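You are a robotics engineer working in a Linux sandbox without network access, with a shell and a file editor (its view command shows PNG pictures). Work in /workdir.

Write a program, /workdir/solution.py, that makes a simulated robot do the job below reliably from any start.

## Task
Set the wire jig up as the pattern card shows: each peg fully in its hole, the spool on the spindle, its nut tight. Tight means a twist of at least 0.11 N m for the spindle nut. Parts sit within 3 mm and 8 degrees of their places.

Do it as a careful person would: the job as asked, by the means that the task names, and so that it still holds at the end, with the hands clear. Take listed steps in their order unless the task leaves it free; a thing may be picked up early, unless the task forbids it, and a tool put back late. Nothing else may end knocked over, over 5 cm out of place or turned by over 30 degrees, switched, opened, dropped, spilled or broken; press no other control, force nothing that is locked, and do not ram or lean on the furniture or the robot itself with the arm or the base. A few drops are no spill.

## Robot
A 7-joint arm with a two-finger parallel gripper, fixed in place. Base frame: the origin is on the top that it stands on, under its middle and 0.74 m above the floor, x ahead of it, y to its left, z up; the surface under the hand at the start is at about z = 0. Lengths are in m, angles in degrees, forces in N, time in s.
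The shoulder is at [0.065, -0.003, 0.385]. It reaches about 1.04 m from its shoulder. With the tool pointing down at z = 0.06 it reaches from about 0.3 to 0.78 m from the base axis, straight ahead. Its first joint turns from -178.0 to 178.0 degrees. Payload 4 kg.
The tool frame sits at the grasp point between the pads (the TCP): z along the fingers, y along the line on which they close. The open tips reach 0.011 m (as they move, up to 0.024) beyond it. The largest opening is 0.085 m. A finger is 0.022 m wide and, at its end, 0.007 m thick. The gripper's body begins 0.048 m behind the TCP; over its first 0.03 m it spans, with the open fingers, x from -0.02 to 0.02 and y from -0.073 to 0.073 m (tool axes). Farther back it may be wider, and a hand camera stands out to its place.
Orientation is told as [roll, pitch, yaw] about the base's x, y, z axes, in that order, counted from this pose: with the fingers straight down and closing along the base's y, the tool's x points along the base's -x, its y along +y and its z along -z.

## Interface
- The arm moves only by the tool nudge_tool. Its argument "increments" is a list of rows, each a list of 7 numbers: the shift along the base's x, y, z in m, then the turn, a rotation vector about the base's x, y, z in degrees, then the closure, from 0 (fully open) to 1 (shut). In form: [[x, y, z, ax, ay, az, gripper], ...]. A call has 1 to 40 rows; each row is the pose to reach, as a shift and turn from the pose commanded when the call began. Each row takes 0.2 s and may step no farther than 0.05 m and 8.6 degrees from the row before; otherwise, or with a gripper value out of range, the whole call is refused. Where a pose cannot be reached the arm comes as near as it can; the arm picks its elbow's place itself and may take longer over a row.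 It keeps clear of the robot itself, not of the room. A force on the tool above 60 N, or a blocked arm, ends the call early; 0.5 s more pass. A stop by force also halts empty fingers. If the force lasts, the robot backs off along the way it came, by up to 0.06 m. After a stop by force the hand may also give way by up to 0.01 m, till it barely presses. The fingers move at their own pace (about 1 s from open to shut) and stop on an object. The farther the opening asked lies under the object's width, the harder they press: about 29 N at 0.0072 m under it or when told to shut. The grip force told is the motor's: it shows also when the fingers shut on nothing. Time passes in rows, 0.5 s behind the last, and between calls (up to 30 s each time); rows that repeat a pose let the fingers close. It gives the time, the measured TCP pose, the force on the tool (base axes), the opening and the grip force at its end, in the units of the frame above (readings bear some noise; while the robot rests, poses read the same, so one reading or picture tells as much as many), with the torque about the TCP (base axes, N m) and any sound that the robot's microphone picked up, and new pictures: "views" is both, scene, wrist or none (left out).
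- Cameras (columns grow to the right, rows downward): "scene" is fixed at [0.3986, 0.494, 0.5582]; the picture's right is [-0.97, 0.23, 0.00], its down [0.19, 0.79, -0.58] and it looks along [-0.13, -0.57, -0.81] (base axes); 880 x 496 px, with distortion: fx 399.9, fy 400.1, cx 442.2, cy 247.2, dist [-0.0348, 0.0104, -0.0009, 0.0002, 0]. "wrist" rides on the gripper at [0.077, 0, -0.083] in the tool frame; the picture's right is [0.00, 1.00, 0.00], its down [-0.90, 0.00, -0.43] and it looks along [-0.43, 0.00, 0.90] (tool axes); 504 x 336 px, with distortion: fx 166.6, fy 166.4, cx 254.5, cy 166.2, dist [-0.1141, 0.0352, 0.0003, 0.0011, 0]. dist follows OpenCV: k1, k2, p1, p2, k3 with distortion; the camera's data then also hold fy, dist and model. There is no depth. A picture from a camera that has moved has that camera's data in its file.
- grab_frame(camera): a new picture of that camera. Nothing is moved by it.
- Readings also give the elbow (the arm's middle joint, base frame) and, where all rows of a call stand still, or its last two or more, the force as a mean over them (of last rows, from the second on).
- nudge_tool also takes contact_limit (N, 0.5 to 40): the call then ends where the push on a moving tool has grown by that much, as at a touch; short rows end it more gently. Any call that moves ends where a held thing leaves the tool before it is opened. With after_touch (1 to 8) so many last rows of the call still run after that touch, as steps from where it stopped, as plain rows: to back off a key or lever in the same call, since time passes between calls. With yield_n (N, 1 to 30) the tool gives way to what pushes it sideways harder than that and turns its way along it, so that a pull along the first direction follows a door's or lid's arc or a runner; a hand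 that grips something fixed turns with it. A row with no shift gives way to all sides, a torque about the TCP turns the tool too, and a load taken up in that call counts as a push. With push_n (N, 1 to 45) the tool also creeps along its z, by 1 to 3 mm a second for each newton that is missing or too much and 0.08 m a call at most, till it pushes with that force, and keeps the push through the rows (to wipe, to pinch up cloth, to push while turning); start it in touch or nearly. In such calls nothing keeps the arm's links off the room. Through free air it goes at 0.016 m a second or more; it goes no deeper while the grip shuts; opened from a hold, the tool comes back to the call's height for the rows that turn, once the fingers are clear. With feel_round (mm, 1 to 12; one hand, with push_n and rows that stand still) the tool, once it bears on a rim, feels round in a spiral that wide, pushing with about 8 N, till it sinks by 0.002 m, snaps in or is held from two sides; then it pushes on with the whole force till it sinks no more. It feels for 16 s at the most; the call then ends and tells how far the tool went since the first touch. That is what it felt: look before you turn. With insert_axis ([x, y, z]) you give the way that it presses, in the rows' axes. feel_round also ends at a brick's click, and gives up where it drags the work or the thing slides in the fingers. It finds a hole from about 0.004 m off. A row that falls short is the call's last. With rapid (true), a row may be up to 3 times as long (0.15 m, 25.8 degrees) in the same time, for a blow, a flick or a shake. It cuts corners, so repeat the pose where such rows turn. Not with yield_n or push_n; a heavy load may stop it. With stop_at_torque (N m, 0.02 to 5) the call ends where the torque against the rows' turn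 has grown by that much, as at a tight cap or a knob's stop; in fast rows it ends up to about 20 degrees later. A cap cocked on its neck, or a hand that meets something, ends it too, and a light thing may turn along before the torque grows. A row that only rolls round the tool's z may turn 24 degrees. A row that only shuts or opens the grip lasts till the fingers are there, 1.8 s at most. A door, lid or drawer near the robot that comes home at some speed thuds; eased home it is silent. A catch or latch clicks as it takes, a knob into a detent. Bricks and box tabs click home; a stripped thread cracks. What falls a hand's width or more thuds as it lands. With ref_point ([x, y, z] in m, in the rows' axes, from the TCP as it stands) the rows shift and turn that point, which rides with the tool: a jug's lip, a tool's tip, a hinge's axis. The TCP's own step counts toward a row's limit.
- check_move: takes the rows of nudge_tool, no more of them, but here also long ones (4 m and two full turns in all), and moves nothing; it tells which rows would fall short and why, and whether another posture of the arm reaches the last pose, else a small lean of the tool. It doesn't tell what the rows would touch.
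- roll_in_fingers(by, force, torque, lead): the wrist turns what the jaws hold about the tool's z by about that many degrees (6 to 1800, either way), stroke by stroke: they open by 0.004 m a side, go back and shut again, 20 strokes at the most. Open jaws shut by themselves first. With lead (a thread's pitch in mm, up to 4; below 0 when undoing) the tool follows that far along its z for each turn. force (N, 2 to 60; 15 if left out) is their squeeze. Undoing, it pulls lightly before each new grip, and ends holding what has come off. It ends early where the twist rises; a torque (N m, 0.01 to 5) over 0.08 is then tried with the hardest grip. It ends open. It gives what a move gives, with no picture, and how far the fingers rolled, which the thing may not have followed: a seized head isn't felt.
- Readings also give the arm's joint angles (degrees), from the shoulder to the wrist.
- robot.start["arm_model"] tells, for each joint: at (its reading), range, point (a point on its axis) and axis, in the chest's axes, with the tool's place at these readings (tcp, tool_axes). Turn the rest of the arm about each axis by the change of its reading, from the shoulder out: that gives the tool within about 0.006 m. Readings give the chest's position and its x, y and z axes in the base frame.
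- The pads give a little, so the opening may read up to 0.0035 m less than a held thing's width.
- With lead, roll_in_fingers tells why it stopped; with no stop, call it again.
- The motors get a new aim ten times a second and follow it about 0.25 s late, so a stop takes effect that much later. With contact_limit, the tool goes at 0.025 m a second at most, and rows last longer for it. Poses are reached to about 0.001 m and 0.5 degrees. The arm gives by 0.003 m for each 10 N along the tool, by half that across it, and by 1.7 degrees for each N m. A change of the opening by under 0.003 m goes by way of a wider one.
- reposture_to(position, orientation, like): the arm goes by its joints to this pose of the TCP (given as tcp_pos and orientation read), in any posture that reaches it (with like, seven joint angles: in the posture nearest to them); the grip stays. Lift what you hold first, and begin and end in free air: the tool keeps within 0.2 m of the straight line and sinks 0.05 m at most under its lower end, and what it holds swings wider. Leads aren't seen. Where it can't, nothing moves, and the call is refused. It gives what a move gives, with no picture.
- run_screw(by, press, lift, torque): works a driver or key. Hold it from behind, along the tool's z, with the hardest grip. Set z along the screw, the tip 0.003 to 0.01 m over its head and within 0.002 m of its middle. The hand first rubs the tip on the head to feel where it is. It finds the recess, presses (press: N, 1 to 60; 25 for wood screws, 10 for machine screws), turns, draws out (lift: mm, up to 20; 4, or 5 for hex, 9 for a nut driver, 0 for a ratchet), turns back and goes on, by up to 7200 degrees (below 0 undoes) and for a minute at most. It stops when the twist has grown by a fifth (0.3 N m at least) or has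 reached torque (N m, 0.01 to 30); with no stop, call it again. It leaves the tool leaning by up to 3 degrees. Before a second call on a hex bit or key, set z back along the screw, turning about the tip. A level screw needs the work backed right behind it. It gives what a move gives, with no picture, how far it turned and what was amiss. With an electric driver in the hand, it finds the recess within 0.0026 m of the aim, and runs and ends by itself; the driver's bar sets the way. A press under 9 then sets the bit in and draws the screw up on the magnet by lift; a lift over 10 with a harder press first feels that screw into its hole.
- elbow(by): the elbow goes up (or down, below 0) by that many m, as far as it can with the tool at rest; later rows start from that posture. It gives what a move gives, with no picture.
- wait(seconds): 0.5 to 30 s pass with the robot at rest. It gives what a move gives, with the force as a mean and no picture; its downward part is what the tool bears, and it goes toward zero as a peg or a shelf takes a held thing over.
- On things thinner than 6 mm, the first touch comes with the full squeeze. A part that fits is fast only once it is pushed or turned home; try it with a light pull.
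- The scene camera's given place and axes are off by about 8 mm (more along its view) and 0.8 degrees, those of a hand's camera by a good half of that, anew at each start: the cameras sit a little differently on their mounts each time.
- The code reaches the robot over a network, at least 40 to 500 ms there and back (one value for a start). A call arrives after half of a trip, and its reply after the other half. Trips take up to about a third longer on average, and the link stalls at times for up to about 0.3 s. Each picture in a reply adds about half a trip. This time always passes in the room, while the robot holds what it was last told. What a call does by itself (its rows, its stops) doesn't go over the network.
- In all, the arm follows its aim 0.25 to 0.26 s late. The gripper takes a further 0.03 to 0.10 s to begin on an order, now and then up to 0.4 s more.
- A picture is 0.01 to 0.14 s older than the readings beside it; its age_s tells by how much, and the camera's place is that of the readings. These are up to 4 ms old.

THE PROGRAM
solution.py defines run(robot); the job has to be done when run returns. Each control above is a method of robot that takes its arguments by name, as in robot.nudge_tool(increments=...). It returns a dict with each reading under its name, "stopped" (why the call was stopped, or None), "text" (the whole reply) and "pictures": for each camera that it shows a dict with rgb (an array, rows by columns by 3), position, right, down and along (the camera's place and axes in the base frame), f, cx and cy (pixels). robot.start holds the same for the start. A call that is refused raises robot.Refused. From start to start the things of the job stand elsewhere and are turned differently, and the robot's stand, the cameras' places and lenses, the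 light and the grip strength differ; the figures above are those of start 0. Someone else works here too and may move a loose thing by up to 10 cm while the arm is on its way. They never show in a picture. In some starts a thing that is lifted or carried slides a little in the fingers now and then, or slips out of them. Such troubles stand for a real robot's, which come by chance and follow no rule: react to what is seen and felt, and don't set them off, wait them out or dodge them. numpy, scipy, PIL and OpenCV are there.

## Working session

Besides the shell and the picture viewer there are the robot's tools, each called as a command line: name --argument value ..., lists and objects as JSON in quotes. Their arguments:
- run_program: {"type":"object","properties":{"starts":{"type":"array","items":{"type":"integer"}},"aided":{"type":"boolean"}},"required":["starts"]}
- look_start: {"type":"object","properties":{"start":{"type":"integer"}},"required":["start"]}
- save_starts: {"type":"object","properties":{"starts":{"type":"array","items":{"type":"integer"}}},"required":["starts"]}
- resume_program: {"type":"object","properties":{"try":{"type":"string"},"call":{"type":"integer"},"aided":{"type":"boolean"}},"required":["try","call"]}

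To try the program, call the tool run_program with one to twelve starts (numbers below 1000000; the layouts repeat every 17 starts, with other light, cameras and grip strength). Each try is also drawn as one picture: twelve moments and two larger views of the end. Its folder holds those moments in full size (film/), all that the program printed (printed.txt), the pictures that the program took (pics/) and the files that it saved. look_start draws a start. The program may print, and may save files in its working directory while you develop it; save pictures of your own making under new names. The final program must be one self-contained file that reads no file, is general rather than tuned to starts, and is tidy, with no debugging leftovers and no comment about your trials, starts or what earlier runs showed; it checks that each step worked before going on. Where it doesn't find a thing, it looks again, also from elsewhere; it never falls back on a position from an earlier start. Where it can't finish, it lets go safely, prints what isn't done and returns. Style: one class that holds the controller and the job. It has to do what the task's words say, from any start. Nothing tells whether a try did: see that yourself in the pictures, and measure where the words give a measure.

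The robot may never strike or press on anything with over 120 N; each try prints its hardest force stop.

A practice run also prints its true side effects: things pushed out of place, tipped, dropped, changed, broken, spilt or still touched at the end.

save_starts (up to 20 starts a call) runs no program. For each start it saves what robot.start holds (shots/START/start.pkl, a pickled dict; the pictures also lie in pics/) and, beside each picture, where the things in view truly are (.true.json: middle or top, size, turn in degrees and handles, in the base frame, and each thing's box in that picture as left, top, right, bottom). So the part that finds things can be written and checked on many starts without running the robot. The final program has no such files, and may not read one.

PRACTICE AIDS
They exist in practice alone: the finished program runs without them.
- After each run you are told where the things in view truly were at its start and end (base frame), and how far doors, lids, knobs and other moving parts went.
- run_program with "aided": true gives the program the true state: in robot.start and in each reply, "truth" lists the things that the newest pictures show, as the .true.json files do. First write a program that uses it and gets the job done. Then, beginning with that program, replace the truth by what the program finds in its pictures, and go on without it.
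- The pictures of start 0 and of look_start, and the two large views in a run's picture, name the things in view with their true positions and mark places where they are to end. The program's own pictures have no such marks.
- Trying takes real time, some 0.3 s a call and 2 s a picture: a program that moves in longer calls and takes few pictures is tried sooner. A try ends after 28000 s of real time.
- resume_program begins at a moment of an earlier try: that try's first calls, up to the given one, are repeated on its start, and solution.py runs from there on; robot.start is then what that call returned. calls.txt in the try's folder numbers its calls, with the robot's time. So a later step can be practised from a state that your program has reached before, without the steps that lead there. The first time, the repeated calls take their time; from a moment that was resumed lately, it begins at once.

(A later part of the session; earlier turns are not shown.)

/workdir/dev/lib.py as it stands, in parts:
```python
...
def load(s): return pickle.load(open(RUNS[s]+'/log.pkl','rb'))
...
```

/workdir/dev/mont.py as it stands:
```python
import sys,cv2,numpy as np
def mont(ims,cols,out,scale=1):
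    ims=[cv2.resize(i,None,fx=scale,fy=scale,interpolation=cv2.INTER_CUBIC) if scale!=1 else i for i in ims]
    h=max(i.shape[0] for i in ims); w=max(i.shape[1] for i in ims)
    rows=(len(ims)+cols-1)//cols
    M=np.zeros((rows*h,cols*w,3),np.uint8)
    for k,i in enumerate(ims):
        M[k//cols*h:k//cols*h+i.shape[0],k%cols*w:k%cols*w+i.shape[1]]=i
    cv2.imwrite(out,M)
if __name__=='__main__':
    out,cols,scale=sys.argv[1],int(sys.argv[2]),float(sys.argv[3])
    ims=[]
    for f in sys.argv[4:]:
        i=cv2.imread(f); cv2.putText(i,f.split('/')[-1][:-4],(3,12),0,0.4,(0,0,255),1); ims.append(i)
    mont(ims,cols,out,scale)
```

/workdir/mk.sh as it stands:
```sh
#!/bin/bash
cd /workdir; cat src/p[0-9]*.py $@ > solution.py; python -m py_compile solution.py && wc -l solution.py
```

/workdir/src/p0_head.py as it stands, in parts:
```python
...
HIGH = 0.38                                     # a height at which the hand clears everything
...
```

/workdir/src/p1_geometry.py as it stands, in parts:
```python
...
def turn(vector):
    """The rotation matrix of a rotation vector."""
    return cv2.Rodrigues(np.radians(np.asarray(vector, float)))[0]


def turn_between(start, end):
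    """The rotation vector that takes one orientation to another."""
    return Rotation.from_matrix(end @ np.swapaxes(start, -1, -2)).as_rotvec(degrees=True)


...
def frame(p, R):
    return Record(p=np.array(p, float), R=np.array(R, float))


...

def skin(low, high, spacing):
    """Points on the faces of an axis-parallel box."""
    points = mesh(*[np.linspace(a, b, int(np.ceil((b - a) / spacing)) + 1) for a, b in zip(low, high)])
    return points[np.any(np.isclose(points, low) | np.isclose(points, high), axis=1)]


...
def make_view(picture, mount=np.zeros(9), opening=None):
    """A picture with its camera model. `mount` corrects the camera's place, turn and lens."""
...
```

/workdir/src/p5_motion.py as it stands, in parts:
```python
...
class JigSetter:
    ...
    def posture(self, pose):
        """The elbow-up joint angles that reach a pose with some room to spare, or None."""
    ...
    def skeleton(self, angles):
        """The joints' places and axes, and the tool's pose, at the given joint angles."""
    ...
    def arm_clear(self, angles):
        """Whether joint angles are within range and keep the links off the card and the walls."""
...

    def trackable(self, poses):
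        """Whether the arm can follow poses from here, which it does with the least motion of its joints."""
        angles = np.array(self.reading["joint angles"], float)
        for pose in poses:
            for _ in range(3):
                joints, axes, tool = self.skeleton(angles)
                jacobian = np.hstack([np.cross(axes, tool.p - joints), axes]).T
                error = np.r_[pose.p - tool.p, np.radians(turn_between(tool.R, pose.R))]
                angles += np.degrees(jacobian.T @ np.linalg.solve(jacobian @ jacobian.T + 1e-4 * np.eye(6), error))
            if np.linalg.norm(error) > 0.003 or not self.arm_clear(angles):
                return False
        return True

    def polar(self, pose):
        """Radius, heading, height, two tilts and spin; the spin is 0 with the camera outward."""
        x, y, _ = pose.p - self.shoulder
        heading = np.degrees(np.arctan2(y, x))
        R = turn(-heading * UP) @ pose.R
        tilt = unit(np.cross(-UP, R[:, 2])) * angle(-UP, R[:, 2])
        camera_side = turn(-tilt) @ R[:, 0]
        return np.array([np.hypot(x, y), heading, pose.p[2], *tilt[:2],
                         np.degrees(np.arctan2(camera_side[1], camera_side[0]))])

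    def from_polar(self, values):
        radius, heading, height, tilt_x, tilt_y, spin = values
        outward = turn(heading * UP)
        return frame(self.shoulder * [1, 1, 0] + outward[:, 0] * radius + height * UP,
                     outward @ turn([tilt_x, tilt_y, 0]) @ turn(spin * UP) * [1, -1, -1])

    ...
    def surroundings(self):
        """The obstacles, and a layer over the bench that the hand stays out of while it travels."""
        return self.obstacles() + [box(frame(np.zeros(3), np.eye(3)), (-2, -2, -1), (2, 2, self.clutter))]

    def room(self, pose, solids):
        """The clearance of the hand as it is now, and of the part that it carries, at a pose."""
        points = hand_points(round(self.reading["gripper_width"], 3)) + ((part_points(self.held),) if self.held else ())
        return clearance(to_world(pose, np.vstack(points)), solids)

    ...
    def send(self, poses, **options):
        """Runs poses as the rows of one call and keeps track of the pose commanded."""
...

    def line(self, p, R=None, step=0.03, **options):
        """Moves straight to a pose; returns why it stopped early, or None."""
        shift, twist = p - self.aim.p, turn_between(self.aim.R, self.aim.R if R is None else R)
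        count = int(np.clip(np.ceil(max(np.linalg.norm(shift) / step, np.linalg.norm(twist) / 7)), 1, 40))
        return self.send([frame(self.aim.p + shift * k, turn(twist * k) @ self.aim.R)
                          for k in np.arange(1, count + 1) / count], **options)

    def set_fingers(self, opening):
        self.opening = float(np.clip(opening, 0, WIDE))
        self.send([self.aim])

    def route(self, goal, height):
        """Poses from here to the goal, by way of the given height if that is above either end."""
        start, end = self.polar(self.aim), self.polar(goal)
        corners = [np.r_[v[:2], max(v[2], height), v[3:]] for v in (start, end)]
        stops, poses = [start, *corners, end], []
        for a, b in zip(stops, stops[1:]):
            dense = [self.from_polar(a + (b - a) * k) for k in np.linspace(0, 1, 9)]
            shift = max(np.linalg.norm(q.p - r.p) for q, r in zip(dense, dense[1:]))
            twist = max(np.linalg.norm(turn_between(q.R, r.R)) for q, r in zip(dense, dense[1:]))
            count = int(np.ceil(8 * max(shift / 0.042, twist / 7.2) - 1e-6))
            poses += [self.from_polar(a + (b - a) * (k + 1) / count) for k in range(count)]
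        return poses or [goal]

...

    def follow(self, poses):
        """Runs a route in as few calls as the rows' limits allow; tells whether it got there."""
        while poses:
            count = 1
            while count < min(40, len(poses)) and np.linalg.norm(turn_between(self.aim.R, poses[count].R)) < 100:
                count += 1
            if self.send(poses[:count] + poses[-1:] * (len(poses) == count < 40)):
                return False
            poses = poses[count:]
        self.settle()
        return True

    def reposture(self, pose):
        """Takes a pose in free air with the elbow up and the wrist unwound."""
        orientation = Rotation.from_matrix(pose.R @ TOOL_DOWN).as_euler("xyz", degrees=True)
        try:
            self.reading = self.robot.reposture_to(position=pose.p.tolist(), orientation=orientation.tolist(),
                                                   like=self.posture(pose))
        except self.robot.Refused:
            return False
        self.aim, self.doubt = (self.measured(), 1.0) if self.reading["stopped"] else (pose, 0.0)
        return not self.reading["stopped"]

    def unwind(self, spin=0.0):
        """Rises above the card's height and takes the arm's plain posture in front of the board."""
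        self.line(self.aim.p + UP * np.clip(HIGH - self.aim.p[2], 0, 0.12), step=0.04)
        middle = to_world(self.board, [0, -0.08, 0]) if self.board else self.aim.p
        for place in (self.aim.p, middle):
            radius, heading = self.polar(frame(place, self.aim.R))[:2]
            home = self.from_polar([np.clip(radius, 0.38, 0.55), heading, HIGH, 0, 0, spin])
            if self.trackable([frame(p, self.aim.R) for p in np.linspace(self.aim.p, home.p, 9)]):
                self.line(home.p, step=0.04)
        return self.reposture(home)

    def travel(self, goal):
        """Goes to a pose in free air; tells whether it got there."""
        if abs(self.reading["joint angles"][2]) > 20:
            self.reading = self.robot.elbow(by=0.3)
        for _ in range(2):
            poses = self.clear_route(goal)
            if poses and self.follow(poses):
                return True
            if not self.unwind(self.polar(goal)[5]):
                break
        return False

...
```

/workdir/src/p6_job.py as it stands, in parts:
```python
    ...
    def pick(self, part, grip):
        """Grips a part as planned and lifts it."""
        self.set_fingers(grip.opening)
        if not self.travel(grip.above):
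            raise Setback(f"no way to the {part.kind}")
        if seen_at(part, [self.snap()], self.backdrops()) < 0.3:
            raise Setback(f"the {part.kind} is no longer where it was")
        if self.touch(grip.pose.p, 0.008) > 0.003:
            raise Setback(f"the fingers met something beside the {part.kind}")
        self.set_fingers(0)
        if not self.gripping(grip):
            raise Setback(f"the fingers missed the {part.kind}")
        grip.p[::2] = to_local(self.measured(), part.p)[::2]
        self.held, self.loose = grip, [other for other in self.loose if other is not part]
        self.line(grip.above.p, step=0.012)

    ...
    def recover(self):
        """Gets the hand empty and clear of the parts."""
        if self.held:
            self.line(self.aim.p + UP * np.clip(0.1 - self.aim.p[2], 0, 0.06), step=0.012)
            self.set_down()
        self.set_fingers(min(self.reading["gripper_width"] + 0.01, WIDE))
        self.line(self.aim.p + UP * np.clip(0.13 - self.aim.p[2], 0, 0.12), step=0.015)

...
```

```bash
cd /workdir; cut -c1-230 runs/011_start51/log.txt | grep -v "> touch\|> bring\|> locate\|> plan_pick\|< bring\|> pick\|> press_home" | head -230
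```

```text
 > find_fixtures @0/0
  > unwind 90.0000 @0/2
     * reposture_to {} [421.7 208.1 379.8] F [1.1, 0.3, 0.3] q [31. 17.  1. 92. -0. 72. 90.] None
  < unwind True  8s
  > search_jig . @16/18
  < search_jig None [475.7 145.1  34.8] [-2.1  1.5 -0.1] 1s
  > read_pattern @16/20
  < read_pattern .  15s
  > calibrate @27/35
     * elbow {'by': 0.3} [574.3 112.7 292.1] F [0.1, -0.3, -0.2] q [ 47.  32.  15. 106.  55.  45.  36.] None ('out of reach, approached as far as the arm can', 'row 1')
  < calibrate None [478.7 144.2  33.9] [ 1.   0.5 -1.1][ 0.5 -2.2  2.6 -0.   0.  -0.2 -0.4 -0.9 -1.4] 33s
 < find_fixtures None ['bD3', 'bD5', 'lB3', 'lF3', 'mB6', 'mF6', 'bD7', 'bC1', 'bE1', 'sle', 'nle'] 72s
 > survey @53/72
 < survey None l0.82 s0.81 m0.81 m0.80 l0.80 b0.75 b0.57 b0.54 b0.53 b0.50 n0.45 49s
 > inspect large former[352.3 217.7  30. ] 0.82 @92/120
 < inspect large former[352.2 217.4  21. ] 0.80 err [ 1.2  0.4 -0.5] tilt 0/0 18s
 < plan_pick large former[ 0.   0.  15.5] 0.00  1s
    snap 22
    seen_at 0.67 large former
  < touch 0.0004 F [0.3, -0.2, -0.2] 3s
 < pick None held [ 0.2  0.  16.1] pitch 0 w 0.0280 12s
 > insert large former in B3 @125/152
    snap 23 in hand err [-0.3 -0.2 -0.3] tilt 0/1
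  < locate_jig None [478.8 144.1  33.8] [ 1.2  0.4 -1.1] 1s
  < touch 0.0042 F [-0.1, 0.2, 0.4] 5s
 < insert True  13s
  < touch 0.0048 F [1.0, -0.2, 0.7] 5s
 < press_home True  11s
 > inspect medium former[466.  321.7  26. ] 0.81 @149/178
 < inspect medium former[465.3 322.1  21. ] 0.79 err [ 0.3  0.1 -0.5] tilt 0/0 24s
 < plan_pick medium former[ 0.  0. 16.] 0.00  2s
    snap 27
    seen_at 0.63 medium former
  < touch -0.0011 F [0.5, -0.6, 0.0] 3s
 < pick None held [ 0.2  0.  15.3] pitch 0 w 0.0196 20s
 > insert medium former in B6 @186/224
    snap 28 in hand err [ 0.5 -0.7  0.7] tilt 0/1
  < locate_jig None [478.8 144.6  34.1] [ 1.1  0.9 -0.9] 1s
  < touch 0.0044 F [-0.6, 0.0, -0.3] 6s
 < insert True  15s
  < touch 0.0047 F [-0.2, -0.4, -0.2] 6s
 < press_home True  12s
 > inspect brass peg[493.6 343.2  21. ] 0.91 @210/255
 < inspect brass peg[493.6 343.3  21. ] 0.92 err [ 0.6  0.3 -0.5] tilt 0/0 26s
 < plan_pick brass peg[ 0.   0.  16.2] 0.00  1s
    snap 32
    seen_at 0.78 brass peg
  < touch 0.0002 F [0.0, 0.5, 0.5] 4s
 < pick None held [ 0.1  0.  16.7] pitch 0 w 0.0118 23s
 > insert brass peg in D3 @246/305
    snap 33 in hand err [-1.  -0.9 -0.1] tilt 0/0
  < locate_jig None [478.6 144.1  34.1] [ 0.9  0.4 -0.8] 1s
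  < touch 0.0137 F [-0.5, -0.9, -0.5] 5s
    * nudge_tool {'feel_round': 3} [492.9 128.8  60.9] F [0.0, -0.1, 0.6] q [ 22.  50.   9. 105. -16.  26.  73.] stopped in row 3: it sank and bears again, or is held from two sides; the commanded pose is now the measured one ('me
 < insert True  52s
  < touch 0.0048 F [0.0, -0.3, 1.0] 5s
 < press_home True  10s
 > inspect brass peg[555.5 374.3  21. ] 0.94 @291/371
    * elbow {'by': 0.3} [603.7 321.5  72.6] F [0.8, -0.4, -0.7] q [38. 73.  9. 43.  3. 74. 28.] None ('out of reach, approached as far as the arm can', 'row 1')
 < inspect brass peg[555.7 374.   21. ] 0.92 err [ 0.7 -0.  -0.5] tilt 0/0 18s
 < plan_pick brass peg[-4.   0.  16.2] 0.00  1s
    snap 37
    seen_at 0.62 brass peg
  < touch -0.0003 F [-1.2, -0.2, -0.5] 3s
 < pick None held [-3.9  0.  16.8] pitch 0 w 0.0118 17s
 > insert brass peg in D5 @323/407
    snap 38 in hand err [-0.1 -0.6  0.3] tilt 0/1
  < locate_jig None [479.  144.2  34.1] [ 0.3  0.5 -0.8] 1s
  < touch 0.0041 F [0.1, -0.6, 0.4] 7s
 < insert True  17s
  < touch 0.0047 F [0.2, -0.1, 0.0] 6s
 < press_home True  11s
 > inspect medium former[724.9 330.3  26. ] 0.80 @348/438
 < inspect medium former[724.  330.2  21. ] 0.86 err [ 1.   0.2 -0.5] tilt 0/0 24s
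 < plan_pick medium former[-1.  0. 17.] 0.00  2s
    snap 42
    seen_at 0.66 medium former
  < touch 0.0000 F [0.6, 0.1, -0.8] 3s
 < pick None held [-1.2  0.  17.3] pitch -10 w 0.0201 21s
 > insert medium former in F6 @386/485
    snap 43 in hand err [ 0.4 -0.1 -0.3] tilt 0/1
  < locate_jig None [478.6 144.1  33.5] [-0.1  0.5 -1.5] 1s
  < touch 0.0050 F [0.2, -0.6, 1.5] 7s
 < insert True  18s
  < touch 0.0056 F [0.6, -0.5, 0.4] 5s
 < press_home True  11s
 > inspect brass peg[685.4 308.6  23.9] 1.08 @412/518
 < inspect brass peg[684.9 308.5  23.6] 1.00 err [-0.3  0.  -0.2] tilt 59/60 19s
 < plan_pick brass peg[ 2.   0.  19.2] 0.00  4s
    snap 47
    seen_at 0.70 brass peg
  < touch -0.0001 F [-0.9, 0.4, -0.4] 3s
 < pick None held [ 1.7  0.  19.7] pitch -45 w 0.0120 21s
 > insert brass peg in D7 @445/561
    snap 48 in hand err [-0.7 -0.6  0. ] tilt 1/1
  < locate_jig None [478.3 144.4  34. ] [-0.4  0.7 -1. ] 1s
  < touch 0.0064 F [1.2, 0.5, 1.1] 6s
 < insert True  17s
    * elbow {'by': 0.3} [431.7 202.   99.2] F [0.4, 0.3, 0.0] q [  56.   61.    6.   90.   34.   64. -152.] None ('out of reach, approached as far as the arm can', 'row 1')
  < touch 0.0047 F [0.1, -0.3, 1.4] 5s
 < press_home True  14s
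 > inspect large former[690.2 194.7  18. ] 0.80 @475/596
    * elbow {'by': 0.3} [745.6 277.4  71.4] F [-0.7, 0.1, -0.5] q [  13.   73.  -14.   45.    3.   52. -109.] None ('out of reach, approached as far as the arm can', 'row 1')
 < inspect large former[691.7 192.4  10. ] 0.84 err [ 0.7  0.4 -0.5] tilt 180/180 19s
 < plan_pick large former[-4.   0.  19.5] 0.00  4s
    snap 52
    seen_at 0.48 large former
  < touch -0.0004 F [0.1, 0.1, 0.5] 4s
 < pick None held [-3.6  0.  19.4] pitch 130 w 0.0277 20s
 > set_down @512/640
     * elbow {'by': 0.3} [683.1 201.3  90.3] F [0.3, -0.3, -0.3] q [  46.   69.   13.   74.   54.   49. -128.] None ('out of reach, approached as far as the arm can', 'row 1')
  < touch 0.0066 F [-0.2, -1.0, 1.4] 5s
 > inspect large former[422.4 343.8  14.6] 1.00 @526/655
    * elbow {'by': 0.3} [436.8 342.8  86.9] F [-0.1, 0.5, 0.8] q [ 29.  75.  -4.  48. -15.  92. -27.] None ('out of reach, approached as far as the arm can', 'row 1')
 < inspect large former[422.  343.4  14. ] 0.78 err [-0.5  0.3  0. ] tilt 90/90 20s
 < plan_pick large former[-3.   0.  18.5] 0.00  3s
  > unwind -49.2412 @548/685
     * reposture_to {} [421.2 201.6 380.4] F [0.7, 0.2, -0.5] q [ 29.  16.   1.  93.  -0.  72. -49.] None
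  < unwind True  10s
  > unwind -49.2412 @559/695
     * reposture_to {} [421.1 201.6 380.3] F [1.5, -1.0, 0.2] q [ 29.  16.   1.  93.  -0.  72. -48.] None
  < unwind True  5s
 ! pick no way to the large former
 > recover @564/700
 > inspect large former[422.  343.4  14. ] 0.78 @567/702
    * elbow {'by': 0.3} [330.2 335.7  77.8] F [-0.9, -0.6, -0.5] q [ 29.  52.  -3. 108. -49.  37. -24.] None ('out of reach, approached as far as the arm can', 'row 1')
 < inspect large former[422.  343.8  14. ] 0.94 err [-0.5  0.8  0. ] tilt 90/90 21s
 < plan_pick large former[-3.   0.  18.5] 0.00  2s
    snap 59
    seen_at 0.51 large former
  < touch -0.0005 F [0.2, -0.6, 0.5] 4s
 < pick None held [-2.9  0.  18.3] pitch 30 w 0.0279 22s
 > insert large former in F3 @605/747
    snap 60 in hand err [0.  0.6 0.5] tilt 0/0
  < locate_jig None [478.5 144.6  34. ] [-0.2  0.9 -1.1] 1s
  < touch 0.0143 F [0.2, -0.8, -0.6] 6s
    * nudge_tool {'feel_round': 3} [466.1  90.8  59.9] F [-0.1, 0.3, 1.8] q [-12.  55.  -7. 106. -38.  36. -32.] stopped in row 3: it sank and bears again, or is held from two sides; the commanded pose is now the measured one ('me
 < insert True  38s
  < touch 0.0052 F [0.6, -0.7, 0.9] 5s
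 < press_home True  12s
 > inspect brass peg[742.7 224.1  18. ] 0.75 @640/802
 < inspect brass peg[742.  224.6  21. ] 0.85 err [ 0.   0.6 -0.5] tilt 0/0 18s
 < plan_pick brass peg[ 0.   0.  16.2] 0.00  1s
    snap 64
    seen_at 0.68 brass peg
  < touch 0.0004 F [-1.2, -0.6, -0.5] 3s
 < pick None held [ 0.3  0.  16.6] pitch 0 w 0.0121 17s
 > insert brass peg in C1 @672/838
     * elbow {'by': 0.3} [742.5 224.9  90.6] F [-0.5, 0.5, -0.5] q [  23.   79.   24.   25.  -24.   78. -132.] None ('out of reach, approached as far as the arm can', 'row 1')
    snap 65 in hand err [ 0.5  0.9 -0.2] tilt 0/0
  < locate_jig None [478.9 144.6  33.8] [ 0.2  1.  -1.3] 1s
  < touch 0.0043 F [-0.3, -0.4, 0.5] 6s
 < insert True  18s
    * elbow {'by': 0.3} [535.9 117.  100.8] F [-0.1, 1.2, 0.0] q [  23.   48.   15.   98.  -19.   36. -117.] None ('out of reach, approached as far as the arm can', 'row 1')
  < touch 0.0051 F [0.0, -0.7, 0.9] 5s
 < press_home True  11s
 > inspect brass peg[420.4 251.3  14. ] 0.50 @700/872
 < inspect brass peg[419.6 252.9  21. ] 0.97 err [ 0.6  0.9 -0.5] tilt 0/0 18s
 < plan_pick brass peg[ 0.   0.  16.2] 0.00  1s
    snap 69
    seen_at 0.72 brass peg
  < touch -0.0008 F [-0.3, 0.0, -0.2] 3s
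 < pick None held [ 0.6  0.  15.7] pitch 0 w 0.0123 15s
 > insert brass peg in E1 @731/906
    snap 70 in hand err [ 0.   0.1 -0.5] tilt 0/0
     snap 71 in hand err [-0.2  0.5 -0.1] tilt 0/0
  < locate_jig None [478.6 144.4  34. ] [-0.1  0.7 -1. ] 8s
  < touch 0.0040 F [0.9, 0.1, 0.1] 6s
 < insert True  24s
  < touch 0.0051 F [-0.9, -1.2, 0.8] 5s
 < press_home True  10s
 > inspect spool[230.1  96.7  22. ] 0.81 @762/944
    * elbow {'by': 0.3} [239.9 127.4 103.3] F [1.1, 0.6, -0.8] q [-22.  55. -13. 134. -44.  32. -21.] None ('out of reach, approached as far as the arm can', 'row 1')
 < inspect spool[229.9  98.8  11. ] 1.15 err [-0.1  0.8  0. ] tilt 0/0 20s
 < plan_pick spool[ 4.   0.  12.8] 0.00  2s
    snap 75
    seen_at 1.02 spool
  < touch -0.0002 F [0.2, 0.2, 0.7] 4s
 < pick None held [ 4.5  0.  12.6] pitch 20 w 0.0533 19s
 > insert spool on the spindle @797/985
    snap 76 in hand err [-0.6  0.3 -0.3] tilt 0/0
  < locate_jig None [478.4 144.2  33.9] [-0.2  0.5 -1.1] 2s
  < touch 0.0042 F [0.5, 0.5, -0.1] 11s
 < insert True  22s
  < touch 0.0059 F [0.0, 0.9, 0.9] 5s
 < press_home True  11s
 > inspect nut[322.3 151.4  10. ] 0.45 @826/1023
 < inspect nut[323.8 151.8   9. ] 1.05 err [ 0.8 -0.2 -0. ] tilt 0/0 20s
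 < plan_pick nut[ 0.   0.  19.7] 0.00  1s
    snap 80
    seen_at 0.88 nut
  < touch -0.0003 F [-0.1, 0.1, 0.0] 4s
 < pick None held [-0.4  0.  19.6] pitch 0 w 0.0248 18s
 > insert nut tight on the spindle @857/1061
    snap 81 in hand err [ 0.5 -0.8 -0.1] tilt 0/0
  < locate_jig None [478.1 144.2  34.2] [-0.7  0.6 -0.8] 1s
  < touch 0.0098 F [-1.0, -1.2, -0.4] 7s
 < insert True  17s
 > screw_down @868/1078
    * roll_in_fingers {'by': 1800} [411.2  48.2  77.9] F [0.4, -0.3, -1.0] q [  37.   50.   43.  126.  -71.   35. -159.] None ('mean force', [-0.08, -0.07, -0.02]) ('fingers rolled', 880.0) ('strokes', 6)
    * roll_in_fingers {'by': 1800} [411.   48.6  76.9] F [-0.7, -0.3, 0.2] q [  37.   50.   42.  126.  -71.   33. -160.] None ('mean force', [0.05, -0.26, -0.14]) ('fingers rolled', 900.0) ('strokes', 6)
    * roll_in_fingers {'by': 1800} [410.9  48.4  76.2] F [-0.6, 0.7, -0.6] q [ 13.  43.   8. 126. -28.  13. -36.] the twist at the wrist rose to the torque asked for ('mean force', [0.09, 0.02, 0.04]) ('fingers rolled', 373.0) ('s
 < screw_down True  346s
  < touch 0.0047 F [-0.5, 0.2, -0.2] 6s
 < press_home True  13s
 > recover @1064/1437
END 1066.8 1440
```

View /workdir/runs/011_start51/film.png

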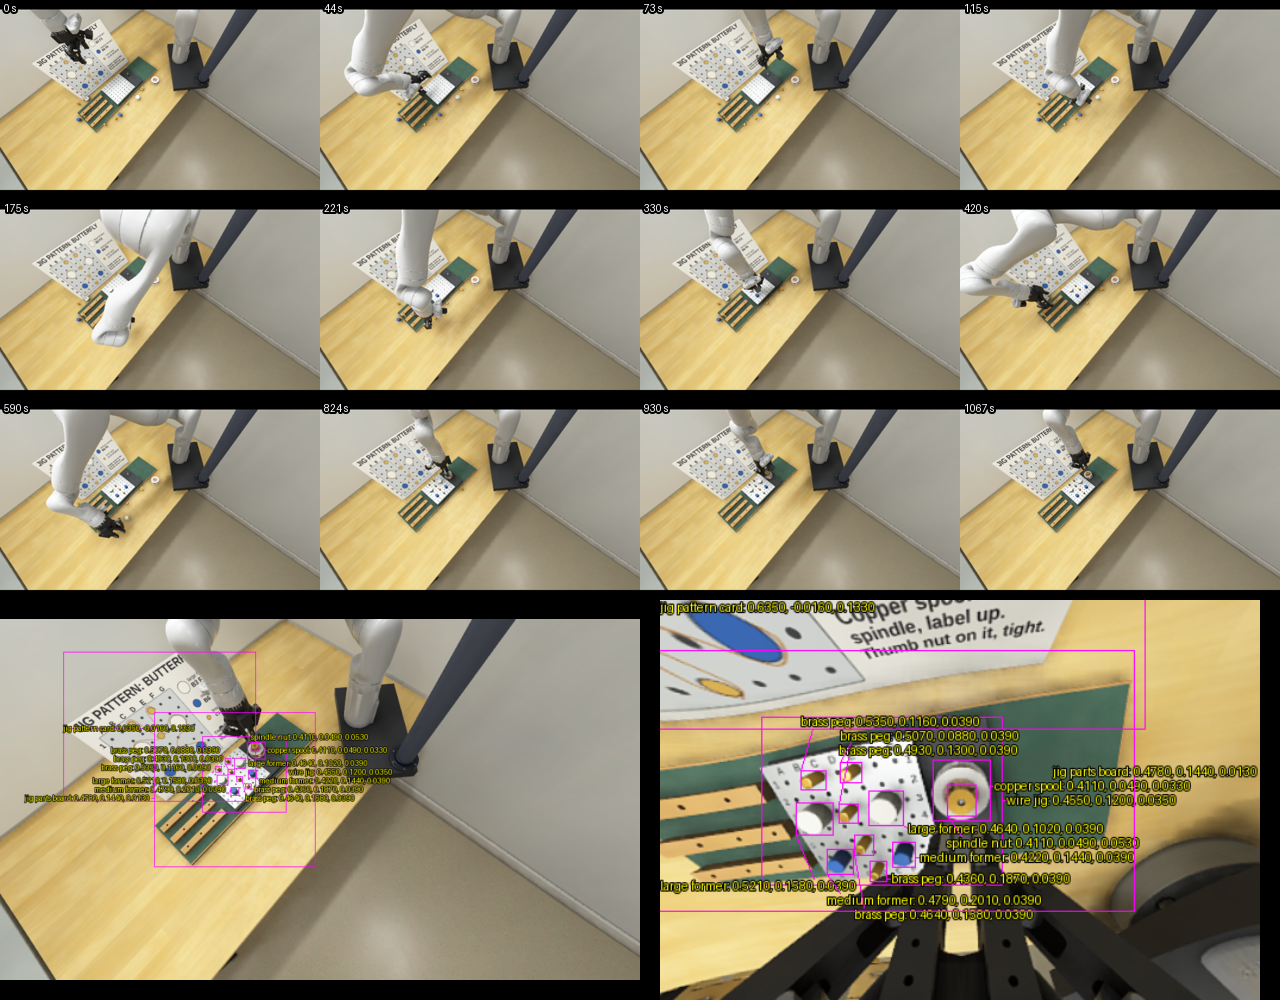

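```bash
cd /workdir && cat >> dev/lib.py <<'E'
def runlog(d):
    D=pickle.load(open(glob.glob('/workdir/runs/'+d+'*')[0]+'/log.pkl','rb'))
    for x in D['snaps']:
        x['view']=lambda x=x,m=None: make_view(dict(x['pic'],rgb=cv2.imdecode(x['pic']['rgb'],1)),x['mount'] if m is None else m,x['width'])
    return D
def rebuilt(D,start=18):
    J=JigSetter(Record(start=pickle.load(open('/workdir/dev/parts.pkl','rb'))[start]['start']))
    J.board,J.card,J.jig,J.mount,J.slots=[D[k] for k in('board','card','jig','mount','slots')]; J.clutter=.03
    return J
E
cat > /tmp/d.py <<'E'
exec(open('/workdir/dev/lib.py').read())
D=runlog('011_start51'); J=rebuilt(D,34)
x=D['snaps'][59]; goal=x['hand']; print(J.polar(goal),np.round(J.posture(goal)))
for sp in (-49,):
    home=J.from_polar([.41,29,HIGH,0,0,sp]); J.aim=home; J.reading=dict(J.reading); J.reading['joint angles']=J.posture(home); J.reading['gripper_width']=.038
    sol=J.surroundings(); print([J.room(p,sol) for p in (home,goal)])
    poses=J.route(goal,0); print([round(1000*J.room(p,sol)) for p in poses])
    ac=J.arm_clear
    J.arm_clear=lambda a:(print(np.round(a)),ac(a))[1]
    print(J.trackable(poses))
E
python /tmp/d.py
```

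```text
[  0.483  43.86    0.087 -38.502 -46.508 -48.076] [ 76.  67.   0. 124. -66. -65. -21.]
[0.03, 0.03]
[30, 30, 30, 30, 30, 30, 30, 30, 30]
[ 34.  15.  -0. 101.   5.  59. -55.]
[ 39.  15.   0. 108.  13.  48. -64.]
[ 47.  18.   3. 115.  25.  37. -78.]
[ 59.  22.  11. 121.  41.  27. -97.]
[  77.   30.   28.  126.   62.   16. -124.]
False
```

```bash
cd /workdir && python - <<'E'
s=open('/workdir/src/p5_motion.py').read()
a=s.index("    def trackable("); b=s.index("    def polar(")
s=s[:a]+'''    def track(self, poses):
        """The joint angles after following poses from here with the least motion; None if that won't do."""
        angles = np.array(self.reading["joint angles"], float)
        for pose in poses:
            for _ in range(3):
                joints, axes, tool = self.skeleton(angles)
                jacobian = np.hstack([np.cross(axes, tool.p - joints), axes]).T
                error = np.r_[pose.p - tool.p, np.radians(turn_between(tool.R, pose.R))]
                angles += np.degrees(jacobian.T @ np.linalg.solve(jacobian @ jacobian.T + 1e-4 * np.eye(6), error))
            if np.linalg.norm(error) > 0.003 or not self.arm_clear(angles):
                return None
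        return angles.tolist()

'''+s[b:]
a=s.index("    def line("); b=s.index("    def set_fingers")
s=s[:a]+'''    def line(self, p, step=0.012, **options):
        """Moves straight to a place; returns why it stopped early, or None."""
        step = max(step, np.linalg.norm(p - self.aim.p) / 39)
        return self.send(between(self.aim, frame(p, self.aim.R), step), **options)

'''+s[b:]
a=s.index("    def route("); b=s.index("    def follow(")
s=s[:a]+'''    def route(self, goal, height, by_joints):
        """Poses from here to the goal, by way of the given height if that is above either end.

        The middle leg sweeps round the base, or turns all joints evenly.
        """
        start, end = self.polar(self.aim), self.polar(goal)
        corners = [np.r_[v[:2], max(v[2], height), v[3:]] for v in (start, end)]
        rise = between(self.aim, self.from_polar(corners[0])) if height > start[2] else []
        fall = between(self.from_polar(corners[1]), goal) if height > end[2] else []
        place = self.from_polar
        if by_joints:
            corners, place = [self.track(rise), self.posture(place(corners[1]))], lambda angles: self.skeleton(angles)[2]
            if not all(corners):
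                return None
        dense = [place(values) for values in np.linspace(*corners, 9)]
        count = int(np.ceil(8 * max(rows_needed(a, b) for a, b in zip(dense, dense[1:]))))
        path = [self.aim] + rise + [place(values) for values in np.linspace(*corners, count + 1)[1:]] + fall + [goal]
        return [pose for a, b in zip(path, path[1:]) for pose in between(a, b, 0.046, 8.0)]

    def route_clear(self, poses, solids):
        """Whether the hand keeps its distance on a route; it may come closer where the ends do."""
        ends = [(self.room(end, solids), end.p) for end in (self.aim, poses[-1])]
        halfway = [frame((a.p + b.p) / 2, b.R) for a, b in zip([self.aim] + poses, poses)]
        return all(self.room(pose, solids) + 0.002 > min([0.02] + [room + 0.15 * np.linalg.norm(pose.p - p) for room, p in ends])
                   for pose in poses + halfway)

    def clear_route(self, goal):
        """The lowest route that is clear and leaves the wrist unwound, or None."""
        solids = self.surroundings()
        for height, by_joints in product((0.0, 0.10, 0.13, 0.17, 0.22, 0.28, 0.34), (False, True)):
            poses = self.route(goal, height, by_joints)
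            angles = poses and self.route_clear(poses, solids) and self.track(poses)
            if angles and abs(angles[4]) < 130 and abs(angles[6]) < 166:
                return poses
        return None

'''+s[b:]
s=s.replace("self.send(poses[:count] + poses[-1:] * (len(poses) == count < 40))","self.send(poses[:count])")
s=s.replace("if self.trackable([frame(p, self.aim.R) for p in np.linspace(self.aim.p, home.p, 9)]):","if self.track(between(self.aim, frame(home.p, self.aim.R))):")
s=s.replace('''            if not self.unwind(self.polar(goal)[5]):
                break''','''            if attempt or not self.unwind(self.polar(goal)[5]):
                break''').replace('''        for _ in range(2):
            poses = self.clear_route(goal)''','''        for attempt in range(2):
            poses = self.clear_route(goal)''')
open('/workdir/src/p5_motion.py','w').write(s)
s=open('/workdir/src/p1_geometry.py').read()
s=s.replace('''def skin(''','''def rows_needed(start, end, step=0.042, twist=7.2):
    return max(np.linalg.norm(end.p - start.p) / step, np.linalg.norm(turn_between(start.R, end.R)) / twist, 1e-6)


def between(start, end, *limits):
    """Evenly spaced poses after start and up to end, no farther apart than the limits."""
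    count, twist = np.ceil(rows_needed(start, end, *limits)), turn_between(start.R, end.R)
    return [frame(start.p + (end.p - start.p) * k, turn(twist * k) @ start.R) for k in np.arange(1, count + 1) / count]


def skin(''')
open('/workdir/src/p1_geometry.py','w').write(s)
s=open('/workdir/src/p6_job.py').read()
s=s.replace(", step=0.012","").replace(", step=0.015","")
open('/workdir/src/p6_job.py','w').write(s)
E
cat > /tmp/d.py <<'E'
exec(open('/workdir/dev/lib.py').read())
D=runlog('011_start51'); J=rebuilt(D,34)
for s in J.slots: s.filled=False
H=[x['hand'] for x in D['snaps']][20:]
rs=np.random.default_rng(0); fails=0; t0=time.time()
r0=J.route
def r(g,h,b): J.last=(h,b); return r0(g,h,b)
J.route=r; out=[]
for k in range(60):
    a,goal=H[rs.integers(len(H))],H[39 if k%3==0 else rs.integers(len(H))]
    if not J.posture(a) or not J.posture(goal): continue
    J.aim=a; J.reading=dict(J.reading); J.reading['joint angles']=J.posture(a); J.reading['gripper_width']=.038
    poses=J.clear_route(goal)
    if poses:
        st=[(np.linalg.norm(p.p-q.p),np.linalg.norm(turn_between(p.R,q.R))) for p,q in zip([a]+poses,poses)]
        assert np.all(np.max(st,0)<[.049,8.5]); out.append((J.last,len(poses)))
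    else: print('FAIL',np.round(J.posture(a)),np.round(J.posture(goal)))
print(out,time.time()-t0)
E
python /tmp/d.py; ./mk.sh dev/trace.py
```

```text
FAIL [  51.   43.    0.  139.   -3.   -3. -105.] [ 76.  67.   0. 124. -66. -65. -21.]
FAIL [  14.   47.    0.   98.   -0.   35. -134.] [ 76.  67.   0. 124. -66. -65. -21.]
FAIL [38. 61.  0. 66.  0. 53. 98.] [ 76.  67.   0. 124. -66. -65. -21.]
FAIL [-12.  54.   0. 134. -55.  40.  -9.] [ 76.  67.   0. 124. -66. -65. -21.]
FAIL [  51.   43.    0.  139.   -3.   -3. -105.] [ 76.  67.   0. 124. -66. -65. -21.]
FAIL [ 39.  71.   0.  56. -23.  87. -29.] [ 76.  67.   0. 124. -66. -65. -21.]
FAIL [21. 76.  0. 36.  1. 84.  4.] [ 76.  67.   0. 124. -66. -65. -21.]
FAIL [ 20.  79.   0.  30. -11.  82. -80.] [ 76.  67.   0. 124. -66. -65. -21.]
FAIL [ 30.  38.   0. 134.   0.   7. -75.] [ 76.  67.   0. 124. -66. -65. -21.]
FAIL [  51.   43.    0.  139.   -3.   -3. -105.] [ 76.  67.   0. 124. -66. -65. -21.]
FAIL [ 10.  43.   0. 141. -48.  17.   8.] [ 76.  67.   0. 124. -66. -65. -21.]
FAIL [ 20.  79.   0.  30. -11.  82. -80.] [ 76.  67.   0. 124. -66. -65. -21.]
FAIL [ 46.  53.   0.  97. -28.  33. -32.] [ 76.  67.   0. 124. -66. -65. -21.]
FAIL [24. 81.  0. 22. 11. 66. 80.] [ 76.  67.   0. 124. -66. -65. -21.]
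FAIL [ 33.  64.   0.  73. -37.  55. -73.] [ 76.  67.   0. 124. -66. -65. -21.]
[((0.17, True), 31), ((0.0, False), 8), ((0.0, False), 25), ((0.0, False), 3), ((0.1, False), 38), ((0.0, False), 17), ((0.0, False), 19), ((0.0, False), 6), ((0.28, True), 34), ((0.1, False), 12), ((0.0, False), 8), ((0.1, False), 21), ((0.0, False), 24), ((0.0, False), 8), ((0.1, False), 7), ((0.0, False), 34), ((0.0, False), 6), ((0.0, False), 19), ((0.1, False), 8), ((0.0, False), 6), ((0.0, False), 13), ((0.1, False), 22), ((0.1, False), 20), ((0.28, False), 30), ((0.0, False), 7), ((0.1, False), 18), ((0.0, False), 12), ((0.1, False), 5), ((0.1, False), 23), ((0.0, False), 28), ((0.1, False), 26), ((0.1, False), 16), ((0.0, False), 12), ((0.0, False), 12), ((0.0, False), 5), ((0.1, False), 19), ((0.0, False), 15), ((0.1, False), 11), ((0.1, False), 35), ((0.1, False), 33), ((0.1, False), 26), ((0.0, False), 15), ((0.0, False), 31), ((0.0, False), 6), ((0.0, False), 17)] 18.739440441131592
1562 solution.py
```

```bash
cd /workdir && python - <<'E'
s=open('/workdir/src/p5_motion.py').read()
s=s.replace('''    def track(self, poses):
        """The joint angles after following poses from here with the least motion; None if that won't do."""
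        angles = np.array(self.reading["joint angles"], float)''','''    def track(self, poses, angles=None):
        """The joint angles after following poses with the least motion; None if that won't do."""
        angles = np.array(angles or self.reading["joint angles"], float)''')
a=s.index("    def route("); b=s.index("    def route_clear(")
s=s[:a]+'''    def route(self, goal, height):
        """The poses of three legs: up to a height (if not above it), round the base, and down to the goal."""
        start, end = self.polar(self.aim), self.polar(goal)
        corners = [np.r_[v[:2], max(v[2], height), v[3:]] for v in (start, end)]
        dense = [self.from_polar(values) for values in np.linspace(*corners, 9)]
        count = int(np.ceil(8 * max(rows_needed(a, b) for a, b in zip(dense, dense[1:]))))
        return (between(self.aim, dense[0]) if height > start[2] else [],
                [self.from_polar(values) for values in np.linspace(*corners, count + 1)[1:]],
                between(dense[-1], goal) if height > end[2] else [])

'''+s[b:]
a=s.index("    def clear_route("); b=s.index("    def follow(")
s=s[:a]+'''    def clear_route(self, goal):
        """The lowest clear route, as poses before and after a change of posture (or None); else None."""
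        solids = self.surroundings()
        routes = [self.route(goal, height) for height in (0.0, 0.10, 0.13, 0.17, 0.22, 0.28, 0.34)]
        for rise, sweep, fall in routes:
            angles = self.route_clear(rise + sweep + fall, solids) and self.track(rise + sweep + fall)
            if angles and abs(angles[4]) < 130 and abs(angles[6]) < 166:
                return rise + sweep + fall, None, []
        for rise, sweep, fall in routes[3:]:
            first, last = self.track(rise), self.posture(sweep[-1])
            if first and last and self.track(fall, last) and all(map(self.arm_clear, np.linspace(first, last, 12))):
                swing = [self.skeleton(angles)[2] for angles in np.linspace(first, last, 24)]
                if min(pose.p[2] for pose in swing) > 0.15 and self.route_clear(rise + swing + sweep[-1:] + fall, solids):
                    return rise, sweep[-1], fall
        return None

'''+s[b:]
s=s.replace('''            poses = self.clear_route(goal)
            if poses and self.follow(poses):
                return True''','''            legs = self.clear_route(goal)
            if legs and self.follow(legs[0]) and (not legs[1] or self.reposture(legs[1]) and self.follow(legs[2])):
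                return True''')
open('/workdir/src/p5_motion.py','w').write(s)
s=open('/tmp/d.py').read()
s=s.replace("def r(g,h,b): J.last=(h,b); return r0(g,h,b)\nJ.route=r;","").replace("\n out=[]","\nout=[]")
s=s[:s.index("    if poses:")]+'''    if poses: out.append(round(poses[1].p[2],2) if poses[1] else 0)
    else: print('FAIL',np.round(J.posture(a)),np.round(J.posture(goal)))
print(np.array(out),time.time()-t0)
'''
open('/tmp/d.py','w').write(s)
E
python /tmp/d.py; ./mk.sh dev/trace.py
```

```text
FAIL [  51.   43.    0.  139.   -3.   -3. -105.] [ 76.  67.   0. 124. -66. -65. -21.]
FAIL [  14.   47.    0.   98.   -0.   35. -134.] [ 76.  67.   0. 124. -66. -65. -21.]
FAIL [38. 61.  0. 66.  0. 53. 98.] [ 76.  67.   0. 124. -66. -65. -21.]
FAIL [-12.  54.   0. 134. -55.  40.  -9.] [ 76.  67.   0. 124. -66. -65. -21.]
FAIL [  51.   43.    0.  139.   -3.   -3. -105.] [ 76.  67.   0. 124. -66. -65. -21.]
FAIL [ 39.  71.   0.  56. -23.  87. -29.] [ 76.  67.   0. 124. -66. -65. -21.]
FAIL [21. 76.  0. 36.  1. 84.  4.] [ 76.  67.   0. 124. -66. -65. -21.]
FAIL [ 20.  79.   0.  30. -11.  82. -80.] [ 76.  67.   0. 124. -66. -65. -21.]
FAIL [ 30.  38.   0. 134.   0.   7. -75.] [ 76.  67.   0. 124. -66. -65. -21.]
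FAIL [  51.   43.    0.  139.   -3.   -3. -105.] [ 76.  67.   0. 124. -66. -65. -21.]
FAIL [ 10.  43.   0. 141. -48.  17.   8.] [ 76.  67.   0. 124. -66. -65. -21.]
FAIL [ 20.  79.   0.  30. -11.  82. -80.] [ 76.  67.   0. 124. -66. -65. -21.]
FAIL [ 46.  53.   0.  97. -28.  33. -32.] [ 76.  67.   0. 124. -66. -65. -21.]
FAIL [24. 81.  0. 22. 11. 66. 80.] [ 76.  67.   0. 124. -66. -65. -21.]
FAIL [ 33.  64.   0.  73. -37.  55. -73.] [ 76.  67.   0. 124. -66. -65. -21.]
[0.22 0.   0.   0.   0.   0.   0.   0.   0.28 0.   0.   0.   0.   0.   0.   0.   0.   0.   0.   0.   0.   0.   0.   0.   0.   0.   0.   0.   0.   0.   0.   0.   0.   0.   0.   0.   0.   0.   0.
 0.   0.   0.   0.   0.   0.  ] 23.30267643928528
1559 solution.py
```

```bash
cd /workdir && cat > /tmp/e.py <<'E'
exec(open('/workdir/dev/lib.py').read())
D=runlog('011_start51'); J=rebuilt(D,34)
for s in J.slots: s.filled=False
H=[x['hand'] for x in D['snaps']][20:]; goal=H[39]; a=H[2]
J.aim=a; J.reading=dict(J.reading); J.reading['joint angles']=J.posture(a); J.reading['gripper_width']=.038
for h in (.17,.22,.28,.34):
    rise,sweep,fall=J.route(goal,h); first,last=J.track(rise),J.posture(sweep[-1])
    print(h,first and np.round(first),last and np.round(last),last and J.track(fall,last))
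    if last:
        sw=[J.skeleton(q)[2] for q in np.linspace(first,last,24)]; print(np.round([p.p[2] for p in sw],2),[round(1000*J.room(p,J.surroundings())) for p in sw])
E
python /tmp/e.py
```

```text
0.17 [ 36.  29.  -0. 120.   0.  30. 114.] None None
0.22 [ 36.  23.  -0. 117.   0.  40. 114.] None None
0.28 [ 36.  17.  -0. 112.   0.  51. 114.] None None
0.34 [ 36.  12.  -0. 106.   0.  62. 114.] [  76.   24.    0.  127.   90.   56. -155.] None
[0.34 0.33 0.33 0.32 0.32 0.32 0.31 0.31 0.31 0.31 0.32 0.32 0.32 0.32 0.32 0.33 0.33 0.33 0.33 0.34 0.34 0.34 0.34 0.34] [30, 30, 30, 30, 30, 30, 30, 30, 30, 30, 30, 30, 30, 30, 30, 30, 30, 30, 30, 30, 30, 30, 30, 30]
```

```bash
cd /workdir && python - <<'E'
s=open('/workdir/src/p5_motion.py').read()
s=s.replace('''            first, last = self.track(rise), self.posture(sweep[-1])
            if first and last and self.track(fall, last) and all(map(self.arm_clear, np.linspace(first, last, 12))):''','''            first, last = self.track(rise), self.posture(goal)
            last = last and self.track(fall[::-1] + sweep[-1:], last)
            if first and last and all(map(self.arm_clear, np.linspace(first, last, 12))):''')
s=s.replace("return rise, sweep[-1], fall","return rise, (sweep[-1], last), fall").replace("self.reposture(legs[1])","self.reposture(*legs[1])")
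s=s.replace('''    def reposture(self, pose):
        """Takes a pose in free air with the elbow up and the wrist unwound."""''','''    def reposture(self, pose, angles):
        """Takes a pose in free air by way of the joints, in the posture nearest to the given angles."""''').replace('''orientation=orientation.tolist(),
                                                   like=self.posture(pose))''','''orientation=orientation.tolist(), like=angles)''').replace("return self.reposture(home)","return self.reposture(home, self.posture(home))")
open('/workdir/src/p5_motion.py','w').write(s)
E
sed -i 's/poses\[1\]\.p\[2\]/poses[1][0].p[2]/' /tmp/d.py; python /tmp/d.py; ./mk.sh dev/trace.py
```

```text
FAIL [ 20.  79.   0.  30. -11.  82. -80.] [ 76.  67.   0. 124. -66. -65. -21.]
FAIL [ 20.  79.   0.  30. -11.  82. -80.] [ 76.  67.   0. 124. -66. -65. -21.]
FAIL [24. 81.  0. 22. 11. 66. 80.] [ 76.  67.   0. 124. -66. -65. -21.]
[0.22 0.22 0.   0.   0.   0.   0.   0.   0.   0.22 0.28 0.   0.22 0.   0.   0.28 0.   0.   0.22 0.   0.   0.28 0.   0.   0.28 0.   0.   0.   0.   0.   0.   0.   0.22 0.   0.   0.22 0.   0.   0.
 0.   0.   0.   0.   0.   0.22 0.   0.   0.   0.   0.22 0.   0.   0.   0.   0.28 0.   0.  ] 22.71205186843872
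1559 solution.py
```

```bash
cd /workdir && python - <<'E'
s=open('/workdir/src/p5_motion.py').read()
s=s.replace('''        corners = [np.r_[v[:2], max(v[2], height), v[3:]] for v in (start, end)]
        dense''','''        corners = [v + max(height - v[2], 0) * np.array([-0.3 * (v[0] > 0.68), 0, 1, 0, 0, 0]) for v in (start, end)]
        dense''')
open('/workdir/src/p5_motion.py','w').write(s)
E
python /tmp/d.py | grep -c FAIL; ./mk.sh dev/trace.py
```

```text
2
1559 solution.py
```

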